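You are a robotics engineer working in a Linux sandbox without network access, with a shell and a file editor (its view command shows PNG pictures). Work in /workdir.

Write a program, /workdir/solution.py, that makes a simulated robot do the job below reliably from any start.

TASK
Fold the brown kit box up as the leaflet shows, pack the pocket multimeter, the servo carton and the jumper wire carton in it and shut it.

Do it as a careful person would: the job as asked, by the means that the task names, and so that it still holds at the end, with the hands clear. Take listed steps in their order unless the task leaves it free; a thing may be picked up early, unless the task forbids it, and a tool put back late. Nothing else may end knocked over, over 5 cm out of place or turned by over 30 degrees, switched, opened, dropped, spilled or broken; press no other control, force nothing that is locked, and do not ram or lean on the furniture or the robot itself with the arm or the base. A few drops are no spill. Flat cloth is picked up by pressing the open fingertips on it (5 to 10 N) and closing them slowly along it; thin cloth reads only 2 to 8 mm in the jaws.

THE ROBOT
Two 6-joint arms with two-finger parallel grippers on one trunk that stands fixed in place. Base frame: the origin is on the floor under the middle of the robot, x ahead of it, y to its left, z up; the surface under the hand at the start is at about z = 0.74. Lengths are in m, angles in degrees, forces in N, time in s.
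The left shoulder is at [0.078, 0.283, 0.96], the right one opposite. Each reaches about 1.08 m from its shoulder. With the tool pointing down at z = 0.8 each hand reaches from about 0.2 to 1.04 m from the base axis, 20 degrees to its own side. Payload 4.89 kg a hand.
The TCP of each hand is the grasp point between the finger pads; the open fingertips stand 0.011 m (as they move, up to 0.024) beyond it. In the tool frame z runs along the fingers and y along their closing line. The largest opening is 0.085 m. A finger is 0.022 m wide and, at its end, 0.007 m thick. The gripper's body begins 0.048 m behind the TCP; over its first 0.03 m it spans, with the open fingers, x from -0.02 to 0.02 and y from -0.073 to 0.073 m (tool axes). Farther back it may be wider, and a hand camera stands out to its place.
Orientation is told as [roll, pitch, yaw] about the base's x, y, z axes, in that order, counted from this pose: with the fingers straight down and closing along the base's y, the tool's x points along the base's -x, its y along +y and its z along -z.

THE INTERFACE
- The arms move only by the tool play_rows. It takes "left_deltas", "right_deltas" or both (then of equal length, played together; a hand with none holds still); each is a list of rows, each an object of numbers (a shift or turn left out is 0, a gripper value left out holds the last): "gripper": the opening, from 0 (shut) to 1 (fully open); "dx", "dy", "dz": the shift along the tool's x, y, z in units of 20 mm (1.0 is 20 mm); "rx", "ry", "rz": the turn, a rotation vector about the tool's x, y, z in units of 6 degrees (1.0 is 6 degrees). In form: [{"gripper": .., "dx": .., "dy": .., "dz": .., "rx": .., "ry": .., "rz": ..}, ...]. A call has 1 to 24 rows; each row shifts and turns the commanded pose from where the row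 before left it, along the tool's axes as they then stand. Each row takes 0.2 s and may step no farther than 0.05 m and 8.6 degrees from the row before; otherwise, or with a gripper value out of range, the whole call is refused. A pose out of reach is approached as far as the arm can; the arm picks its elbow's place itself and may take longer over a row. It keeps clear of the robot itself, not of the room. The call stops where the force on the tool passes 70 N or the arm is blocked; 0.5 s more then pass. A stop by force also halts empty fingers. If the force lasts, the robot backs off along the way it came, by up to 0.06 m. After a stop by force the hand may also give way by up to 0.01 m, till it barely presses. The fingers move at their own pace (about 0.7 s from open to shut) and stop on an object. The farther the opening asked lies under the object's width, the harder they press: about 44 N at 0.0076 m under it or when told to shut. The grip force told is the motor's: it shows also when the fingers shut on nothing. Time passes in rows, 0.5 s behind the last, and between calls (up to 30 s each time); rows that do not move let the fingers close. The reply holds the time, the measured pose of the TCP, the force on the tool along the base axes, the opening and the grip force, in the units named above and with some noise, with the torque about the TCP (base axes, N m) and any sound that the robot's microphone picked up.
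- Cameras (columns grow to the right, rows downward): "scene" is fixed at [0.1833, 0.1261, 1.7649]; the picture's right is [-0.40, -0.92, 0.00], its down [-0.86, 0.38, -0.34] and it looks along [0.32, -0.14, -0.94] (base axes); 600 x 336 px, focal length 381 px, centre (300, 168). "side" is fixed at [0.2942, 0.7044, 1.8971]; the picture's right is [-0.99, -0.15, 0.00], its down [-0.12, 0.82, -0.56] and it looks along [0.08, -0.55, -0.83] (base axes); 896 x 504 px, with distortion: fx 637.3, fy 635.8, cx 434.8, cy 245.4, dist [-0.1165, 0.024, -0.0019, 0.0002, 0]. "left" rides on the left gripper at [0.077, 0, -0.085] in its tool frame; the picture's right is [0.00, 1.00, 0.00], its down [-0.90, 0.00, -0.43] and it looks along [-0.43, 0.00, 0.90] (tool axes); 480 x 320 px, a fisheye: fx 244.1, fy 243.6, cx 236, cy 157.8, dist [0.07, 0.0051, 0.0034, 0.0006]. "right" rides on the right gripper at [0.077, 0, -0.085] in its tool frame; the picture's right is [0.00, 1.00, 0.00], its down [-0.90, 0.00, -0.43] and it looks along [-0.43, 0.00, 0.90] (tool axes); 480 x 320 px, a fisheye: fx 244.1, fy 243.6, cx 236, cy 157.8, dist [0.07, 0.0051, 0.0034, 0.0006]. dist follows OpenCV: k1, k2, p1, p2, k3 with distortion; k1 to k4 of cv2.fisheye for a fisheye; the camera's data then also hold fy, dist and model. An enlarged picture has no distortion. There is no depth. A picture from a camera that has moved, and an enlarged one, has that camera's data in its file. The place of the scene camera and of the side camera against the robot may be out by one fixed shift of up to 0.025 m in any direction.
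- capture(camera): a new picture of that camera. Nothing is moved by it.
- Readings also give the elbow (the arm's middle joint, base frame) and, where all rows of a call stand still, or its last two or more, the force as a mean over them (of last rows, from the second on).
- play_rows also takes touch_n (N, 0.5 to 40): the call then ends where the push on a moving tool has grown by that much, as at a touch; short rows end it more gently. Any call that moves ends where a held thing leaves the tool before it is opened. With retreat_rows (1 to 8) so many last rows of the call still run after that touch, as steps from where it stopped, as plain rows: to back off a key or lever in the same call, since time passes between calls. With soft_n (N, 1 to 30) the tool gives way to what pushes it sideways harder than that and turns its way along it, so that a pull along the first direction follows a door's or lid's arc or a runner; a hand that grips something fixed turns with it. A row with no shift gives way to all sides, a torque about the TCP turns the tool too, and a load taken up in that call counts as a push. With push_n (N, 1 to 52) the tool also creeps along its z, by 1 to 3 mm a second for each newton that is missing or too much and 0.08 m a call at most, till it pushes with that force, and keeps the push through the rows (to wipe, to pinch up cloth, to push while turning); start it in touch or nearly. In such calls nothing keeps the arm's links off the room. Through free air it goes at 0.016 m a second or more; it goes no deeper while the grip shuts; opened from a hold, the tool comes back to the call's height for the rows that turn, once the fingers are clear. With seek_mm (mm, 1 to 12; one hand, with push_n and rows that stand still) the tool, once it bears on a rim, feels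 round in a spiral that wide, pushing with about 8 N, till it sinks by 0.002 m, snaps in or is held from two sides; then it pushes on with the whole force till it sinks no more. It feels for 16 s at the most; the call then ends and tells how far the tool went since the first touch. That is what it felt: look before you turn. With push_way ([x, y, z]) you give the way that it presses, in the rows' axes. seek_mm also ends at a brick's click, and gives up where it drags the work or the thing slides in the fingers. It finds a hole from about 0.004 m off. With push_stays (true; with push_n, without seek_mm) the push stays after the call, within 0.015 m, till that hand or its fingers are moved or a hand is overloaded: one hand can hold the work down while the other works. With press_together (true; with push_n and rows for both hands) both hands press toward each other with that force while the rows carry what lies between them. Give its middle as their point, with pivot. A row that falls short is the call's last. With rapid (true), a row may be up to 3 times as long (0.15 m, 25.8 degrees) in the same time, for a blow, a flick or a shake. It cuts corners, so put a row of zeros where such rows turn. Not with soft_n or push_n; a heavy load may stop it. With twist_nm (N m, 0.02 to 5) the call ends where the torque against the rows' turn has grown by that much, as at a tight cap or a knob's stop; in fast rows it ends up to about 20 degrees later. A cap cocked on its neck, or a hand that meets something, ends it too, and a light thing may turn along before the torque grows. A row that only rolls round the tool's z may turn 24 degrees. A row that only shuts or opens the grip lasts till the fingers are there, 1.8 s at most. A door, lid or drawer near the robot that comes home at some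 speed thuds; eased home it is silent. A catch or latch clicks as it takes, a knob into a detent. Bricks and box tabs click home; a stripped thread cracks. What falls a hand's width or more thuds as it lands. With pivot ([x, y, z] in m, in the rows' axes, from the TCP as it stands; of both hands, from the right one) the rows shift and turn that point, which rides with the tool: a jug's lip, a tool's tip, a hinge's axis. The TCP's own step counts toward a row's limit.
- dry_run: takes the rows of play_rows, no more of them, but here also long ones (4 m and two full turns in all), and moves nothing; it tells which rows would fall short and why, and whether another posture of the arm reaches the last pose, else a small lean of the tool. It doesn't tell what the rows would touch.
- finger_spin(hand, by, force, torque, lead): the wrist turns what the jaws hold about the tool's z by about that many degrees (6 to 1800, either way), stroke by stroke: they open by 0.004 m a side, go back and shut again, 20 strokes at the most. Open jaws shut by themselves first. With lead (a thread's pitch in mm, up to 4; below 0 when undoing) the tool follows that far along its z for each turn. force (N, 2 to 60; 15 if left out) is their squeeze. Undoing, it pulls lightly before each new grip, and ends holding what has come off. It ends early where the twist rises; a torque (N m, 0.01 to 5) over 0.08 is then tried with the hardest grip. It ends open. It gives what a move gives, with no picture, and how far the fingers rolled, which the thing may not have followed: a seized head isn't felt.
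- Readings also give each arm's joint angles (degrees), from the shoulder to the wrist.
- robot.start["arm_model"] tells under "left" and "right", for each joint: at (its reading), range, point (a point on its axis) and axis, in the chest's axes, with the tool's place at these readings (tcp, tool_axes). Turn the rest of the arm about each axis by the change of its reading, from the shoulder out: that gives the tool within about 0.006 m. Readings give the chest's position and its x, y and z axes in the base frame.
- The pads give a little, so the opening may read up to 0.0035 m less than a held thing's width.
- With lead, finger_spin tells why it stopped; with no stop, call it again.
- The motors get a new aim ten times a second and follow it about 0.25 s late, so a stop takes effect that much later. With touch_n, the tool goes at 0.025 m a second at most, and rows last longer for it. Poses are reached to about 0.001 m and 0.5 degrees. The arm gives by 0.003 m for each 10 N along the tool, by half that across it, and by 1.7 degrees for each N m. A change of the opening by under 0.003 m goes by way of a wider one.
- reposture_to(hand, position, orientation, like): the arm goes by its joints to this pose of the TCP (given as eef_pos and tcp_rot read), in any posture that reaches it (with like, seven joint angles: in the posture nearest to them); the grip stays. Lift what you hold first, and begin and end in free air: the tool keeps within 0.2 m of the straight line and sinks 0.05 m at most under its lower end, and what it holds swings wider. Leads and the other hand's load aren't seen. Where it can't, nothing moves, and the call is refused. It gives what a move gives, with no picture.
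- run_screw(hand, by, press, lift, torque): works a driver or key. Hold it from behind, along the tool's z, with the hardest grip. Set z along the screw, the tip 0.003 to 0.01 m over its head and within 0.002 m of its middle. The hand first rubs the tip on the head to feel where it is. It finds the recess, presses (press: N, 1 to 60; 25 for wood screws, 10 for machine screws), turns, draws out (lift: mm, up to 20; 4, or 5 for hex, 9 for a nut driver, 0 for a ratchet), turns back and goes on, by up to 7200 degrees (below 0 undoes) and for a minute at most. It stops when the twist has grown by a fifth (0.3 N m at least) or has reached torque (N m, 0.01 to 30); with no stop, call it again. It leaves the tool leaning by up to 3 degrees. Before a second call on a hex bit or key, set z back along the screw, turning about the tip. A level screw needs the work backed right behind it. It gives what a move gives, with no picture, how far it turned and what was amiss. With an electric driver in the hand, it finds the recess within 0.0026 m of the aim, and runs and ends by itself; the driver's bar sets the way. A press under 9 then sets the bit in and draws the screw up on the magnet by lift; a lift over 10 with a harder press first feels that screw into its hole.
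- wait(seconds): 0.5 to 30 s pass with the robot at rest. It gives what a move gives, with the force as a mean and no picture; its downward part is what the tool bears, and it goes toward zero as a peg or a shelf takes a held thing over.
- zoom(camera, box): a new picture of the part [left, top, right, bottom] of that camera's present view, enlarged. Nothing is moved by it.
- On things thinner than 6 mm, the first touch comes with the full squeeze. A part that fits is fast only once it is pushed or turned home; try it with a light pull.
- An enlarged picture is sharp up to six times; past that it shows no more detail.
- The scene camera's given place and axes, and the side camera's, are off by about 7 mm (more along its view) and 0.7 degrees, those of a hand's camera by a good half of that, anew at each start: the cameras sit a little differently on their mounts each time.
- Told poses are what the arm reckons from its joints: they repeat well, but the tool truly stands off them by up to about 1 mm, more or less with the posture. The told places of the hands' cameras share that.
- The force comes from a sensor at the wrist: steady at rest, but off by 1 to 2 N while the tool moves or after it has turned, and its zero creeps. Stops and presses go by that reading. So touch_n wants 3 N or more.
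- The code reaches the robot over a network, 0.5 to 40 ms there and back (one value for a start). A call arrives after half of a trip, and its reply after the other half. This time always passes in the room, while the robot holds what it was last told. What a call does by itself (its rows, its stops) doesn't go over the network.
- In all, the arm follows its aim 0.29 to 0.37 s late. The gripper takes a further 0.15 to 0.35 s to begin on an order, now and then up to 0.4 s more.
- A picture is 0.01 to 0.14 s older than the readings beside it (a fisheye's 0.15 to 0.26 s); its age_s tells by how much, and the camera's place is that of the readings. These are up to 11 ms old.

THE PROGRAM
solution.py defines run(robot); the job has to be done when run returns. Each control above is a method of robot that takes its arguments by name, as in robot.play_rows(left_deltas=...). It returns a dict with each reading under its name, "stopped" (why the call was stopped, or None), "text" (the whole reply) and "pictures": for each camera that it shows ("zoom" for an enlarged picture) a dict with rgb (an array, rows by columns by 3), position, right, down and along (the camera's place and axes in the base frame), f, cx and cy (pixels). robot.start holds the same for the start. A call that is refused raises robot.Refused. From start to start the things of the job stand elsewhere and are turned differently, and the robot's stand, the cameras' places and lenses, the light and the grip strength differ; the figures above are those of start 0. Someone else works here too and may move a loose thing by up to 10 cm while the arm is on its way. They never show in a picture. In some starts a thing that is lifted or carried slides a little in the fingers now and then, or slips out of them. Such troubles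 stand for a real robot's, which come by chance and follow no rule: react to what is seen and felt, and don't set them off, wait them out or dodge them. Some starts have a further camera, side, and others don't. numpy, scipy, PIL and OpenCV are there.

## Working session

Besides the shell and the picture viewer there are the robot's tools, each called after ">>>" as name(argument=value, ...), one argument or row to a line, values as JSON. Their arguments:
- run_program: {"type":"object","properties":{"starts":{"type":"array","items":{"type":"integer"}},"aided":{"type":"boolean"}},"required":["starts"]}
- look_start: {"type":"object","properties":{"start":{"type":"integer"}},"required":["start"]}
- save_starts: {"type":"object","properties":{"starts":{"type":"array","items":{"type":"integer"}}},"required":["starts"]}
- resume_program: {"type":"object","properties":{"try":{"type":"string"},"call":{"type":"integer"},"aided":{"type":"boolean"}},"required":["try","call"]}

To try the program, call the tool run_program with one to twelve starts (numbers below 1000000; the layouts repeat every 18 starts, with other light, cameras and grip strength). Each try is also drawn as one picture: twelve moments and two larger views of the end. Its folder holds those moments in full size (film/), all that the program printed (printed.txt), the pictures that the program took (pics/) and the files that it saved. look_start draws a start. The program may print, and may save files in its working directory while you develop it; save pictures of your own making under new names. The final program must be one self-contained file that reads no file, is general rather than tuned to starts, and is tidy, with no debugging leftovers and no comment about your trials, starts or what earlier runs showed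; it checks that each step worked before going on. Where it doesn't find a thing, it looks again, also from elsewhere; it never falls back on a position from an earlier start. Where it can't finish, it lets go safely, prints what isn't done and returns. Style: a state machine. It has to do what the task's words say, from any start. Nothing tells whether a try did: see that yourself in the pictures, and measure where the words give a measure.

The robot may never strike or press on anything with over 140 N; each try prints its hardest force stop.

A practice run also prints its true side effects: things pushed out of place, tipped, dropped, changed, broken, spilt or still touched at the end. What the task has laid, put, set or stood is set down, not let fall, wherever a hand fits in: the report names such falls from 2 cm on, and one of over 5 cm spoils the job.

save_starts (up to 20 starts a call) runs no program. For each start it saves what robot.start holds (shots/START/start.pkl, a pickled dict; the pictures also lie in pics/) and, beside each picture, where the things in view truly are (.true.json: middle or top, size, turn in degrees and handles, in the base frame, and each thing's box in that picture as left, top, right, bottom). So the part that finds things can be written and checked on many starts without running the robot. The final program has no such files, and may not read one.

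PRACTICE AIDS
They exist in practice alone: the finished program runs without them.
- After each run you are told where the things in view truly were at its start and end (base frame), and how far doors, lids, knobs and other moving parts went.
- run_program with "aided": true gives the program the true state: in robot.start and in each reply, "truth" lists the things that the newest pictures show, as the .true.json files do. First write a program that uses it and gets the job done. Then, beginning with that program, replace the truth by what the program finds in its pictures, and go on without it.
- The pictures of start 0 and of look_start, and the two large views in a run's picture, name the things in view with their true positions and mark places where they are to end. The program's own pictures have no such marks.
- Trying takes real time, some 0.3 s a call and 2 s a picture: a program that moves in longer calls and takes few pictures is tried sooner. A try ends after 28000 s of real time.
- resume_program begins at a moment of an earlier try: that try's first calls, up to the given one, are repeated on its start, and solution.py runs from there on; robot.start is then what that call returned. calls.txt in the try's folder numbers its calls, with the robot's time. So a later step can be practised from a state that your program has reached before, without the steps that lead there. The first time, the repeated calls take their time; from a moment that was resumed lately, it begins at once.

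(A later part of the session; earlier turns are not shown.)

```bash
cd /workdir/dev; ls; wc -l s1.py s2.py s3.py s4.py s5.py dv.py; cat go.sh mk.sh; cat s1.py
```

```text
arm.py
cam.py
dv.py
e1.py
e2.py
e3.py
e4.py
e5.py
fake.py
fake2.py
fakehook.py
go.sh
it.py
it2.py
it3.py
it4.py
it5.py
it6.py
it7.py
it8.py
job1.py
lay.py
lg.sh
lg2.sh
lib0.py
lib1.py
lib2.py
mk.sh
mont.py
r.py
room.py
s1.py
s2.py
s3.py
s4.bak
s4.py
s5.bak
s5.py
scan.py
scan2.py
sum.py
t_survey.py
vt.py
  219 s1.py
  292 s2.py
  154 s3.py
  527 s4.py
  348 s5.py
  122 dv.py
 1662 total
#!/bin/bash
# [LOUD='(a,b),'] go.sh UNTIL [run call]
cd /workdir/dev
if [ -n "$2" ]; then R="('$2', $3)"; else R=None; fi
echo "UNTIL = '$1'; RESUME = $R; LOUD = [$LOUD]; CHOP = ${CHOP:-0}; DROPS = [$DROPS]" > /tmp/cfg.py
./mk.sh s1.py s2.py s3.py s4.py $(ls s5.py 2>/dev/null) /tmp/cfg.py dv.py
#!/bin/bash
cd /workdir/dev; cat "$@" > ../solution.py; python3 -m py_compile ../solution.py
"""Folds the kit box, packs the multimeter and the two cartons in it and shuts it.

Lengths are in mm and angles in degrees. The box frame has its origin on the table under the
middle of the base panel, v towards the front wall (the lid lies at -v), u across and z up.
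"""
import re
from collections import Counter, namedtuple

import cv2
import numpy as np
from scipy.optimize import least_squares, minimize
from scipy.spatial.transform import Rotation

LEFT, RIGHT = "left", "right"
TABLE = 740.0
OPEN = 85.0
DOWN = np.diag([-1.0, 1.0, -1.0])
MID_YAW = {LEFT: -40.0, RIGHT: 30.0}

Way = namedtuple("Way", "pos rot width")


class Setback(Exception):
    """A step did not go as planned."""


# ---------------------------------------------------------------------------- geometry

def vec(*values):
    return np.array(values, float)


def sind(angle):
    return np.sin(np.radians(angle))


def cosd(angle):
    return np.cos(np.radians(angle))


def wrap(angle, period=360.0):
    return (angle + period / 2) % period - period / 2


def turn(axes, angles):
    return Rotation.from_euler(axes, angles, degrees=True).as_matrix()


def tool(yaw, lean_u=0.0, lean_v=0.0):
    """Tool axes with the fingers down, turned by yaw, the wrist leaning towards +u and +v."""
    return turn("YXZ", (lean_u, -lean_v, yaw)) @ DOWN


def tip_length(width):
    """How far the fingertips stand beyond the TCP at an opening."""
    return 23.5 + 57.15 * (np.sqrt(1 - (width / 114.3 - 0.1115) ** 2) - 0.9938)


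class Frame:
    """A pose on the table."""

    def __init__(self, x, y, yaw):
        self.x, self.y, self.yaw = x, y, yaw
        self.origin, self.rot = vec(x, y, TABLE), turn("z", yaw)

    def world(self, points):
        return self.origin + np.asarray(points, float) @ self.rot.T

    def local(self, points):
        return (np.asarray(points, float) - self.origin) @ self.rot

    def tip(self, point, yaw, lean=(0, 0), edge=(0, 0), width=0.0):
        """The waypoint that puts a spot of the fingers' end at a point.

        The spot lies off the middle by edge, counted along u and v before the tool leans.
        """
        rot = self.rot @ tool(yaw, *lean)
        spot = vec(*edge, 0) @ tool(yaw) + vec(0, 0, tip_length(width))
        return Way(self.world(point) - rot @ spot, rot, width)


# ---------------------------------------------------------------------------- motion

class Hands:
    """Moves both hands through waypoints and keeps their readings."""

    def __init__(self, robot):
        self.robot, self.reading, self.clicks = robot, robot.start, 0
        self.aim = {hand: self.pose(hand) for hand in (LEFT, RIGHT)}
        self.checks, self.halted = {LEFT: 10, RIGHT: 10}, set()

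    def call(self, name, **arguments):
        reply = getattr(self.robot, name)(**arguments)
        if "left_eef_pos" in reply:
            self.reading = reply
        for line in reply["text"].splitlines():
            if "heard" in line:
                self.clicks += line.count("click")
        return reply

    def pose(self, hand):
        return Way(1000 * vec(*self.reading[hand + "_eef_pos"]),
                   turn("xyz", self.reading[hand + "_tcp_rot"]) @ DOWN,
                   1000 * self.reading[hand + "_width"])

    def tip(self, hand):
        pose = self.pose(hand)
        return pose.pos + pose.rot[:, 2] * tip_length(pose.width)

    def force(self, hand):
        return vec(*self.reading[hand + "_wrist_force"])

    def wait(self, seconds):
        self.call("wait", seconds=seconds)

    def relax(self, hand):
        """Takes the place where the hand stands as its aim."""
        self.aim[hand] = self.pose(hand)._replace(width=self.aim[hand].width)
        self.checks[hand] = 0
        self.halted.add(hand)

    def settle(self, hand):
        """Corrects the aim of a hand that rests in free air, for a stop leaves it uncertain."""
        self.checks[hand] += 1
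        pose, aim = self.pose(hand), self.aim[hand]
        error = Rotation.from_matrix(pose.rot @ aim.rot.T).as_rotvec()
        rot = Rotation.from_rotvec(error / self.checks[hand]).as_matrix() @ aim.rot
        self.aim[hand] = Way(pose.pos, rot, aim.width)

    def _divide(self, hand, ways, step, swing):
        """Cuts a path into steps, turning the way round that the wrist allows."""
        def angles(way):
            lean_u, lean_v, yaw = Rotation.from_matrix(way.rot @ DOWN).as_euler("YXZ", degrees=True)
            return vec(lean_u, lean_v, MID_YAW[hand] + wrap(yaw - MID_YAW[hand]))

        last, steps = self.aim[hand], []
        for way in ways:
            shift, start = way.pos - last.pos, angles(last)
            spin = angles(way) - start
            sweep = np.hypot(abs(spin[0]) + abs(spin[2]), spin[1])
            count = max(1, int(np.ceil(max(np.linalg.norm(shift) / step, sweep / swing))))
            for share in np.arange(1, count + 1) / count:
                steps.append(Way(last.pos + share * shift,
                                 turn("YXZ", start + share * spin) @ DOWN, way.width))
            last = way
        return steps

    def _rows(self, hand, steps):
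        last, rows = self.aim[hand], []
        for way in steps:
            shift = last.rot.T @ (way.pos - last.pos) / 20
            spin = np.degrees(Rotation.from_matrix(last.rot.T @ way.rot).as_rotvec()) / 6
            row = dict(zip(("dx", "dy", "dz", "rx", "ry", "rz"), map(float, (*shift, *spin))))
            if abs(way.width - last.width) >= 3.2 or hand in self.halted:
                self.halted.discard(hand)
                row["gripper"] = float(np.clip(way.width / OPEN, 0, 1))
            else:
                way = way._replace(width=last.width)
            rows.append(row)
            last = way
        return rows, last

    def attempt(self, left=(), right=(), step=45.0, swing=8.4, slips=3, **options):
        """Plays the paths of both hands together; returns why they stopped early, or None.

        Card that slips in the jaws stops a call too; so many times the paths are taken up again.
        """
        plan = {hand: self._divide(hand, ways, step, swing)
                for hand, ways in ((LEFT, left), (RIGHT, right)) if len(ways)}
        count = max(map(len, plan.values()))
        plan = {hand: steps + steps[-1:] * (count - len(steps)) for hand, steps in plan.items()}
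        for first in range(0, count, 24):
            batch = {hand: self._rows(hand, steps[first:first + 24]) for hand, steps in plan.items()}
            reply = self.call("play_rows", **options,
                              **{hand + "_deltas": rows for hand, (rows, _) in batch.items()})
            for hand, (_, last) in batch.items():
                self.aim[hand] = last
            if reply["stopped"]:
                row = re.search(r"row (\d+)", reply["stopped"])
                done = first + int(row[1]) - 1 if row else first
                rest = {hand: plan[hand][done:] if hand in plan else [aim] for hand, aim in self.aim.items()}
                for hand in self.aim:
                    self.relax(hand)
                if slips and "left the tool" in reply["stopped"]:
                    return self.attempt(**rest, step=step, swing=swing, slips=slips - 1, **options)
                return reply["stopped"]
            for hand in plan:
                if hand + " hand out of reach" in reply["text"]:
                    self.relax(hand)
        return None

    def both(self, left=(), right=(), **options):
        stopped = self.attempt(left, right, **options)
        if stopped:
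            raise Setback("a move was stopped: " + stopped)

    def move(self, hand, ways, **options):
        self.both(**{hand: ways}, **options)

    def grip(self, hand, width, rows=6):
        self.move(hand, [self.aim[hand]._replace(width=width)] * rows)

    def body(self, hand):
        """Spheres that cover a hand's fingers, then the rest of its arm up to the elbow."""
        pose = self.pose(hand)
        fingers = [(pose.pos + pose.rot @ vec(0, side * (pose.width / 2 + out), z), radius)
                   for side in (1, -1) for out, z, radius in
                   ((4, tip_length(pose.width) - 8, 15), (6, -12, 17), (12, -30, 22), (14, -50, 28))]
        wrist = pose.pos - 250 * pose.rot[:, 2]
        arm = [(pose.pos + pose.rot @ vec(x, 0, z), 50) for x, z in
               ((0, -75), (60, -100), (0, -120), (0, -165), (0, -210))]
        elbow = 1000 * vec(*self.reading[hand + "_elbow"])
        return fingers, arm + [(point, 110) for point in np.linspace(wrist, elbow, 6)]

    def raised(self, hand, height):
        """The hand's aim, lifted if need be till the TCP is so high over the table."""
        aim = self.aim[hand]
        return aim._replace(pos=vec(*aim.pos[:2], max(aim.pos[2], TABLE + height)))
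```

```bash
cd /workdir/dev; cat s2.py s3.py
```

```text
# ---------------------------------------------------------------------------- the box's pattern

CARD = 3.0
WALL = 48.0
SIDE_U, WING_U = 101.5, 97.0
FRONT_V, BACK_V, LID_V, FLAP_V, EAR_V = 81.5, -81.5, -129.7, -282.5, 78.0
NEAR, FAR = -1, 1

Panel = namedtuple("Panel", "parent hinge out corners")


def pattern():
    """The blank's panels, parents first: hinge point, way out from the hinge, corners when flat."""
    def panel(parent, hinge, out, outline):
        return Panel(parent, vec(*hinge, CARD / 2), vec(*out, 0),
                     np.array([(u, v, z) for u, v in outline for z in (0, CARD)], float))

    def across(parent, hinge_v, *half):
        return panel(parent, (0, hinge_v), (0, np.sign(hinge_v)),
                     [(side * u, v) for u, v in half for side in (NEAR, FAR)])

    def beside(parent, side, hinge, out, *outline):
        return panel(parent, (side * hinge[0], hinge[1]), (side * out[0], out[1]),
                     [(side * u, v) for u, v in outline])

    panels = {
        "base": panel(None, (0, BACK_V), (0, 1), [(side * SIDE_U, v) for side in (NEAR, FAR) for v in (FRONT_V, BACK_V)]),
        "front": across("base", FRONT_V, (SIDE_U, FRONT_V), (SIDE_U, 129.7)),
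        "top": across("front", 129.7, (98, 129.7), (98, 136.3)),
        "inner": across("top", 136.3, (98, 136.3), (95.5, 182.5)),
        "back": across("base", BACK_V, (SIDE_U, BACK_V), (SIDE_U, LID_V)),
        "lid": across("back", LID_V, (WING_U, LID_V), (WING_U, FLAP_V)),
        "flap": across("lid", FLAP_V, (92, FLAP_V), (81, -322.5)),
    }
    for side in (NEAR, FAR):
        panels["side", side] = beside("base", side, (SIDE_U, 0), (1, 0), (SIDE_U, EAR_V),
                                      (149.5, EAR_V), (149.5, -EAR_V), (SIDE_U, -EAR_V))
        panels["wing", side] = beside("lid", side, (WING_U, 0), (1, 0), (WING_U, -136.5), (113, -143.5),
                                      (125, -157.5), (137, -180), (137, -260.5), (WING_U, -276.5))
        for end, root, tip in ((1, EAR_V, 138.0), (-1, -EAR_V, -133.3)):
            panels["ear", side, end] = beside(
                ("side", side), side, (0, root), (0, end), (104.5, root), (104.5, tip),
                (137.6, tip), (147.6, tip - 20 * end), (147.6, root))
    return panels


PANELS = pattern()

# Points along the inner and the outer faces of the folded box's walls.
WALLS = np.concatenate([np.linspace((*start, 0), (*end, 0), 200) for start, end in (
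    *(((u, -83), (u, 83)) for u in (-103, -100, 100, 103)),
    *(((-103, v), (103, v)) for v in (-77, 73.4, 83)))])


def folded(folds):
    """Each panel's corners in the box frame, with the creases at the given angles."""
    poses, corners = {None: (np.eye(3), np.zeros(3))}, {}
    for name, panel in PANELS.items():
        rot, shift = poses[panel.parent]
        angle = folds.get(name, 0.0)
        if angle:
            up = vec(0, 0, 1)
            bend = (np.eye(3) + sind(angle) * (np.outer(up, panel.out) - np.outer(panel.out, up))
                    + (cosd(angle) - 1) * (np.outer(up, up) + np.outer(panel.out, panel.out)))
            rot, shift = rot @ bend, shift + rot @ (panel.hinge - bend @ panel.hinge)
        poses[name] = rot, shift
        corners[name] = panel.corners @ rot.T + shift
    return corners


# ---------------------------------------------------------------------------- pictures

Sighting = namedtuple("Sighting", "box folds match seen")
Edges = namedtuple("Edges", "first second share normal rays tried panel")


class View:
    """One picture of a hand camera. The mount is its turn and shift against the told place."""

    def __init__(self, picture, hand, obstacles):
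        self.data, self.hand = picture, hand
        self.told_centre = 1000 * vec(*picture["position"])
        self.told_axes = np.array([picture["right"], picture["down"], picture["along"]], float).T
        self.set_mount(np.zeros(6))
        self.rgb = picture["rgb"].astype(np.float32) + 2
        self.table, self.card = np.ones(3), None
        clear = np.full(self.rgb.shape[:2], 1, np.uint8)
        for centre, radius in obstacles:
            offset = (centre - self.centre) @ self.axes
            distance = np.linalg.norm(offset)
            if distance > radius and offset[2] > 0.1 * distance:
                size = 1.15 * picture["f"] * np.arcsin(radius / distance)
                cv2.circle(clear, tuple(map(int, self.pixels(centre))), int(size), 0, -1)
        self.clear = clear.astype(np.float32)

    def mounted(self, mount):
        return (self.told_centre + self.told_axes @ mount[3:],
                self.told_axes @ Rotation.from_rotvec(np.radians(mount[:3])).as_matrix())

    def set_mount(self, mount):
        self.centre, self.axes = self.mounted(mount)

    def pixels(self, points):
        data = self.data
        x, y, z = np.moveaxis((points - self.centre) @ self.axes, -1, 0)
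        radius = np.hypot(x, y) + 1e-9
        angle = np.minimum(np.arctan2(radius, z), 1.5)
        scale = angle * np.polyval([*data["dist"][::-1], 1], angle ** 2) / radius
        return np.stack([data["cx"] + data["f"] * x * scale,
                         data["cy"] + data["fy"] * y * scale], -1) - 0.5

    def sample(self, flat, height=0.0):
        """White-balanced colours at (x, y) points over the table, and where they can be seen."""
        points = np.concatenate([flat, np.full(flat.shape[:-1] + (1,), TABLE + height)], -1)
        where = self.pixels(points).astype(np.float32)
        colour = cv2.remap(self.rgb, where, None, cv2.INTER_LINEAR, borderMode=cv2.BORDER_REPLICATE)
        return colour / self.table, cv2.remap(self.clear, where, None, cv2.INTER_LINEAR) > 0.99

    def cardness(self, colour):
        """0 for the table's hue, 1 for the card's."""
        return warmth(colour) / self.card


def warmth(colour):
    return np.log(colour[..., 0] / colour[..., 2])


def greenness(colour):
    return np.log(colour[..., 1] / np.sqrt(colour[..., 0] * colour[..., 2]))


def shadow(points, centre, height=0.0):
    """Where the rays from a camera through the points meet a level plane."""
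    drop = np.maximum(centre[2] - points[..., 2:], 10.0)
    return centre[:2] + (points[..., :2] - centre[:2]) * (centre[2] - TABLE - height) / drop


def grid(middle, half, pitch):
    """Points on the table: x grows along the rows, y down the columns."""
    offsets = np.arange(-half, half + pitch / 2, pitch)
    return np.stack(np.meshgrid(middle[0] + offsets, middle[1] + offsets), -1)


def learn_colours(view):
    """The table is the commonest near-grey under the camera, the card the commonest brown."""
    view.table = np.ones(3)
    colour, seen = view.sample(grid(view.centre[:2] + (120, 0), 260, 5))
    colour = colour[seen]
    warm, green = warmth(colour), greenness(colour)
    lit = (colour.mean(1) > 0.5 * np.median(colour.mean(1))) & (np.abs(green) < 0.15)
    grey, brown = lit & (np.abs(warm) < 0.25), lit & (warm > 0.35) & (warm < 0.9)
    if grey.sum() < 200 or brown.sum() < 200:
        return None
    table = np.median(colour[grey], 0)
    return table, float(np.median(warm[brown]) - warmth(table))


def card_evidence(view, points):
    """+1 where the picture shows card, -1 where it shows something else, 0 where it can't tell."""
    colour, seen = view.sample(points)
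    hue = view.cardness(colour)
    evidence = np.clip(np.minimum(4 * hue - 2, 5.5 - 3 * hue), -1, 1)
    evidence[np.abs(greenness(colour)) > 0.25] = -1
    return (evidence * (seen & (colour.mean(-1) > 0.22))).astype(np.float32)


def silhouette(view, box, corners, points):
    pitch = points[0, 1, 0] - points[0, 0, 0]
    mask = np.zeros(points.shape[:2], np.uint8)
    for panel in corners.values():
        outline = (shadow(box.world(panel), view.centre) - points[0, 0]) / pitch
        cv2.fillConvexPoly(mask, cv2.convexHull(np.int32(np.round(outline * 16))), 1, shift=4)
    return mask


def search_box(view, guess, folds, turns):
    """The pose whose silhouette covers most card and least else, within 25 cm of the guess."""
    pitch, corners = 5.0, folded(folds)
    field, patch = grid(guess.origin, 630, pitch), grid(guess.origin, 380, pitch)
    evidence, best = card_evidence(view, field), (-np.inf, guess)
    for yaw in guess.yaw + turns:
        mask = silhouette(view, Frame(guess.x, guess.y, yaw), corners, patch)
        _, score, _, at = cv2.minMaxLoc(
            cv2.matchTemplate(evidence, mask.astype(np.float32), cv2.TM_CCORR))
        if score > best[0]:
            best = score, Frame(guess.x + at[0] * pitch - 250, guess.y + at[1] * pitch - 250, wrap(yaw))
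    return best[1]


def search_fold(view, box, folds, name, angles):
    """The angle of one crease that explains the picture best; in doubt, the expected one."""
    points = grid(box.world((0, -70, 0)), 400, 2.0)
    evidence = card_evidence(view, points)
    scores = [(evidence * silhouette(view, box, folded({**folds, name: angle}), points)).sum()
              - 0.7 * abs(angle - folds.get(name, 0.0)) for angle in angles]
    return float(angles[int(np.argmax(scores))])


def find_edges(view, box, folds, reach):
    """Looks for the step from card to table across the silhouette of the expected box."""
    corners = folded(folds)
    flat = shadow(box.world(np.concatenate(list(corners.values()))), view.centre)
    hulls, samples, start = [], [], 0
    for number, panel in enumerate(corners.values()):
        hull = start + cv2.convexHull(np.float32(flat[start:start + len(panel)]), returnPoints=False)[:, 0]
        start += len(panel)
        along = flat[np.roll(hull, -1)] - flat[hull]
        length = np.linalg.norm(along, axis=1) + 1e-9
        normal = along[:, ::-1] * (1, -1) / length[:, None]
        hulls.append((normal, (normal * flat[hull]).sum(1)))
        for first, second, size, out in zip(hull, np.roll(hull, -1), length, normal):
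            samples += [(first, second, at / size, *out, number) for at in np.arange(4, size - 3, 4.0)]
    samples = np.array(samples)
    first, second, number = (samples[:, column].astype(int) for column in (0, 1, 5))
    share, normal = samples[:, 2:3], samples[:, 3:5]
    points = flat[first] * (1 - share) + flat[second] * share
    probes = points[:, None] + normal[:, None] * vec(0.1, 3, 7)[:, None]
    free = ~np.any([(probes @ normals.T < limits).all(-1).any(-1) for normals, limits in hulls], 0)
    first, second, number, share, normal, points = (
        values[free] for values in (first, second, number, share, normal, points))

    def lifted(xy):
        return np.column_stack([xy, np.full(len(xy), TABLE)])

    pixel = 1 / np.linalg.norm(view.pixels(lifted(points + normal)) - view.pixels(lifted(points)), axis=1)
    steps = np.arange(-reach - 4, reach + 4.1, 0.5)
    colour, seen = view.sample(points[:, None] + (normal * pixel[:, None])[:, None] * steps[:, None])
    hue, rows = view.cardness(colour), np.arange(len(points))[:, None]
    spots = np.arange(8, len(steps) - 8)
    likeness = np.clip(hue, 0, 1)
    contrast = sum(likeness[:, spots - k] - likeness[:, spots + k] for k in range(1, 7)) / 6
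    spot = spots[np.argmax(contrast - 0.15 * np.abs(steps[spots]) / reach, 1)][:, None]
    inside = colour[rows, spot - np.arange(5, 9)].mean(1)
    outside = colour[rows, spot + np.arange(5, 9)].mean(1)
    tried = seen[rows, spot + np.arange(-8, 9)].all(1) & (outside.mean(1) > 0.22) & (pixel < 4.5)
    good = (tried & (np.abs(view.cardness(inside) - 1.1) < 0.45) & (view.cardness(outside) < 0.4)
            & (view.cardness(outside) > -0.5) & (inside.mean(1) > 0.2))
    window = colour[rows, spot + np.arange(-5, 6)]
    tint, high, low = (values[..., 0] - values[..., 2] for values in (window, inside, outside))
    cover = (tint - low[:, None]) / np.maximum(high - low, 1e-3)[:, None]
    offset = steps[spot[:, 0]] + 0.5 * (np.clip(cover, -0.2, 1.2).sum(1) - 5.5)
    rays = (lifted(points + normal * (offset * pixel)[:, None]) - view.centre) @ view.axes
    return Edges(first[good], second[good], share[good], normal[good] / pixel[good, None],
                 rays[good], np.bincount(number[tried], minlength=len(PANELS)), number[good])


def edge_errors(edges, corners, centre, axes):
    """How many pixels the edges that were found lie outside the model's silhouette."""
    flat = shadow(corners, centre)
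    model = flat[edges.first] * (1 - edges.share) + flat[edges.second] * edges.share
    return ((shadow(centre + edges.rays @ axes.T, centre) - model) * edges.normal).sum(1)


def fit_box(views, box, folds, loose=(), mounts=None):
    """Fits the box's pose, the loose creases and, if given, the camera mounts to the pictures."""
    hands = sorted(mounts or ())
    start = np.concatenate([(box.x, box.y, box.yaw), [folds.get(name, 0.0) for name in loose],
                            *(mounts[hand] for hand in hands)])
    spread = np.concatenate([(20, 20, 5), [6] * len(loose), *([0.3] * 3 + [3, 3, 7] for _ in hands)])
    prior = np.concatenate([start[:3 + len(loose)], np.zeros(6 * len(hands))])

    def unpack(values):
        return (Frame(*values[:3]), {**folds, **dict(zip(loose, values[3:]))},
                dict(zip(hands, values[3 + len(loose):].reshape(-1, 6))))

    def errors(values, found):
        pose, angles, fitted = unpack(values)
        corners = pose.world(np.concatenate(list(folded(angles).values())))
        return np.concatenate([
            edge_errors(edges, corners, *(view.mounted(fitted[view.hand]) if fitted else (view.centre, view.axes)))
            for view, edges in zip(views, found)])

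    values = start
    for reach, softness in ((9, 2.0), (5, 1.0), (3, 0.5), (3, 0.5)):
        found = [find_edges(view, *unpack(values)[:2], reach) for view in views]

        def costs(trial):
            error = errors(trial, found)
            robust = np.sign(error) * softness * np.sqrt(np.log1p((error / softness) ** 2))
            return np.concatenate([robust, (trial - prior) / spread])

        values = least_squares(costs, values, x_scale=spread, max_nfev=12).x
        for view in views if mounts else ():
            view.set_mount(unpack(values)[2][view.hand])
    box, folds, fitted = unpack(values)
    if mounts:
        mounts.update(fitted)
    panels = np.concatenate([edges.panel for edges in found])
    hits = np.bincount(panels[np.abs(errors(values, found)) < 1.3], minlength=len(PANELS))
    tried = sum(edges.tried for edges in found)
    return Sighting(box, folds, hits.sum() / max(tried.sum(), 60), dict(zip(PANELS, zip(hits, tried))))

# ---------------------------------------------------------------------------- the things on the table

Item = namedtuple("Item", "name size paint face")
Find = namedtuple("Find", "pose match")

# Colours are told against the table's. A face lists the patches printed on the top: half length
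# in x, from y, to y, and the colour.
WHITE, GREY, BROWN = (1.45, 1.42, 1.4), (0.75, 0.75, 0.75), (0.7, 0.5, 0.33)
METER = Item("pocket multimeter", (54, 90, 17), (1.25, 0.9, 0.2), (
    (27, -45, 45, (1.15, 0.84, 0.34)), (23, -41, 41, (0.36, 0.36, 0.36)), (13, -38, -33, (0.65, 0.65, 0.65)),
    (18, 7, 13, (0.6, 0.6, 0.6)), (19.5, 16, 37, (0.95, 1.0, 0.92)), (13, 22, 32, (0.7, 0.75, 0.7))))
SERVO = Item("servo carton", (66, 44, 21), (0.24, 0.43, 0.86), (
    (33, -22, 22, (0.31, 0.52, 1.0)), (32, -18, -2, WHITE), (28, 4, 13, (0.75, 0.9, 1.25))))
JUMPER = Item("jumper wire carton", (86, 38, 17), (0.28, 0.68, 0.4), (
    (43, -19, 19, (0.4, 0.8, 0.5)), (42, -15.5, -1.5, WHITE), (37, 4, 11, (0.8, 1.1, 0.85))))
ITEMS = (METER, JUMPER, SERVO)


def face_down(item):
    return item._replace(face=((*item.face[0][:3], item.paint),))


def features(colour):
    return np.stack([warmth(colour), 2 * greenness(colour), 0.7 * np.log(colour.mean(-1))],
                    -1).astype(np.float32)


def face_template(item, pitch, floor, skew=(0, 0)):
    """Points on and just round an item's top, and how they look with its foot seen shifted by skew."""
    def axis(length):
        half = np.ceil((length / 2 + 4) / pitch)
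        return np.arange(-half, half + 1) * pitch

    x, y = np.meshgrid(axis(item.size[0]), axis(item.size[1]))
    colour = np.full(x.shape + (3,), BROWN if floor else GREY)
    layers = [(share, item.face[0]) for share in (1.0, 0.5)] + [(0.0, patch) for patch in item.face]
    for share, (half, low, high, paint) in layers:
        across, along = x - share * skew[0], y - share * skew[1]
        inside = np.minimum(half - np.abs(across), np.minimum(along - low, high - along))
        paint = vec(*paint) * (0.7 if share else 1)
        colour += np.clip(0.5 + inside / (2 * pitch), 0, 1)[..., None] * (paint - colour)
    return np.stack([x, y], -1), features(colour)


def fit_item(view, item, guess, floor):
    """Refines an item's x, y and yaw; the match is 1 at best. Off the table, card lies under it."""
    skew = (view.centre[:2] - guess[:2]) * item.size[2] / (view.centre[2] - TABLE - floor)
    points, template = face_template(item, 1.5, floor, skew @ turn("z", guess[2])[:2, :2])
    mean = template.mean((0, 1))
    template = (template - mean) / np.linalg.norm(template - mean)

    def compare(pose):
        colour, _ = view.sample(pose[:2] + points @ turn("z", pose[2])[:2, :2].T, floor + item.size[2])
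        looks = features(colour)
        offset = looks.mean((0, 1))
        likeness = ((looks - offset) * template).sum() / (np.linalg.norm(looks - offset) + 1e-6)
        return likeness, np.linalg.norm((offset - mean)[:2])

    simplex = guess + np.vstack([np.zeros(3), np.diag([2.0, 2.0, 4.0])])
    pose = minimize(lambda trial: -compare(trial)[0], guess, method="Nelder-Mead",
                    options=dict(initial_simplex=simplex, xatol=0.1, fatol=1e-3)).x
    likeness, off_colour = compare(pose)
    return Find(Frame(*pose), likeness - 0.5 * off_colour)


def find_item(view, item, middle, half, floor=0.0):
    """Looks for an item's top within a square round a point."""
    pitch, height = 3.0, floor + item.size[2]
    field = grid(middle, 1.42 * half + 50, pitch)
    colour, seen = view.sample(field, height)
    looks = cv2.GaussianBlur(features(colour) * seen[..., None], (0, 0), 0.6)
    looks += np.random.default_rng(0).normal(0, 0.04, looks.shape).astype(np.float32)
    template, centre, peaks = face_template(item, pitch, floor)[1], (len(field) - 1) / 2, []
    for yaw in range(0, 360, 10):
        turned = cv2.warpAffine(looks, cv2.getRotationMatrix2D((centre, centre), yaw, 1),
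                                looks.shape[:2], borderMode=cv2.BORDER_REFLECT)
        scores = cv2.matchTemplate(turned, template, cv2.TM_CCOEFF_NORMED)
        cells = np.moveaxis(np.indices(scores.shape), 0, -1) + np.array(template.shape[:2]) // 2
        offsets = pitch * (cells[..., ::-1] - centre) @ turn("z", yaw)[:2, :2].T
        scores[np.abs(offsets).max(-1) > half] = -1
        at = np.unravel_index(np.argmax(scores), scores.shape)
        peaks.append((scores[at], *(field[0, 0] + centre * pitch + offsets[at]), yaw))
    guesses = []
    for _, *pose in sorted(peaks, reverse=True):
        if len(guesses) < 3 and all(abs(wrap(pose[2] - other[2])) > 45 for other in guesses):
            guesses.append(vec(*pose))
    return max((fit_item(view, item, guess, floor) for guess in guesses), key=lambda find: find.match)


def find_held(view, item, expected, along, floor):
    """Where an item hangs in the jaws; it may have slid along them or down."""
    return max((fit_item(view, item, vec(*expected.origin[:2] + slide * along, expected.yaw), floor - sag)
                for slide in (0, -16, 16) for sag in (0, 5, 10)), key=lambda find: find.match)


def free_depth(views, box):
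    """The x of the foot of what stands behind the blank: the first long, straight step in light."""
    pitch = 2.0
    points = grid((box.x + 100, box.y - 70), 300, pitch)
    total, count = 0.0, 1e-3
    for view in views:
        colour, seen = view.sample(points)
        card = cv2.dilate(silhouette(view, box, folded({}), points), np.ones((7, 7), np.uint8))
        usable = cv2.erode(np.uint8(seen), np.ones((5, 5), np.uint8)) * (1 - card)
        light = cv2.GaussianBlur(np.log(colour.mean(-1)), (0, 0), 1)
        total = total + usable * np.clip(np.gradient(light, axis=1), -0.08, 0.08)
        count = count + usable
    rise = np.clip(total / np.maximum(count, 1.5), 0, None) * (points[..., 0] > box.x + 140)
    rows, columns = np.indices(rise.shape)
    slopes = np.linspace(-0.2, 0.2, 41)
    lines = [np.round(columns - slope * (rows - len(rise) / 2)).astype(int) + 40 for slope in slopes]
    scores = np.array([np.bincount(line.ravel(), np.where(rise > 0.025, rise, 0).ravel(), len(rise) + 80)
                       for line in lines])
    if scores.max() < 1.5:
        return None
    first = np.argmax(scores.max(0) > 0.6 * scores.max())
    slope, column = np.unravel_index(np.argmax(scores[:, :first + 4]), (len(slopes), first + 4))
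    foot = points[(lines[slope] == column) & (rise > 0.025)]
    return float(np.percentile(foot[:, 0], 15))



def find_clutter(view, item, pose):
    """Points round an item where a picture from over it does not show the bare table.

    Close to the item only the hue counts, for its shadow lies there.
    """
    pitch = 2.5
    points = grid(pose.origin, 180, pitch)
    colour, seen = view.sample(points)
    colour = cv2.GaussianBlur(np.float32(colour), (0, 0), 0.7)
    light = np.log(colour.mean(-1))
    tinted = (np.abs(warmth(colour)) > 0.22) | (np.abs(greenness(colour)) > 0.12)
    marked = (light < -1.0) | (np.hypot(*np.gradient(light)) > 0.11) | ~seen
    corners = np.array([(x, y, z) for x in (-0.5, 0.5) for y in (-0.5, 0.5) for z in (0, 1)]) * item.size
    gap = pitch * cv2.distanceTransform(1 - silhouette(view, pose, {item: corners}, points), cv2.DIST_L2, 3)
    return points[tinted & (gap > 7) | marked & (gap > 22)]


def find_paint(view, item, middle, half):
    """The middle of the largest patch in an item's own colour, however the item stands; or None."""
    pitch = 2.0
    points = grid(middle, half, pitch)
    colour, seen = view.sample(points, 35)
    hue, own = features(cv2.GaussianBlur(np.float32(colour), (0, 0), 1))[..., :2], features(vec(*item.paint))[:2]
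    strength = hue @ own / (own @ own)
    mask = seen & (strength > 0.5) & (np.linalg.norm(hue - strength[..., None] * own, axis=-1) < 0.4 * strength)
    mask = cv2.morphologyEx(np.uint8(mask), cv2.MORPH_CLOSE, np.ones((9, 9), np.uint8))
    outlines = cv2.findContours(mask, cv2.RETR_EXTERNAL, cv2.CHAIN_APPROX_SIMPLE)[0]
    patches = [cv2.moments(cv2.convexHull(outline)) for outline in outlines]
    patch = max(patches, key=lambda moments: moments["m00"], default={"m00": 0})
    if patch["m00"] * pitch ** 2 < 600:
        return None
    return vec(*points[0, 0] + pitch * vec(patch["m10"], patch["m01"]) / patch["m00"], TABLE)
```

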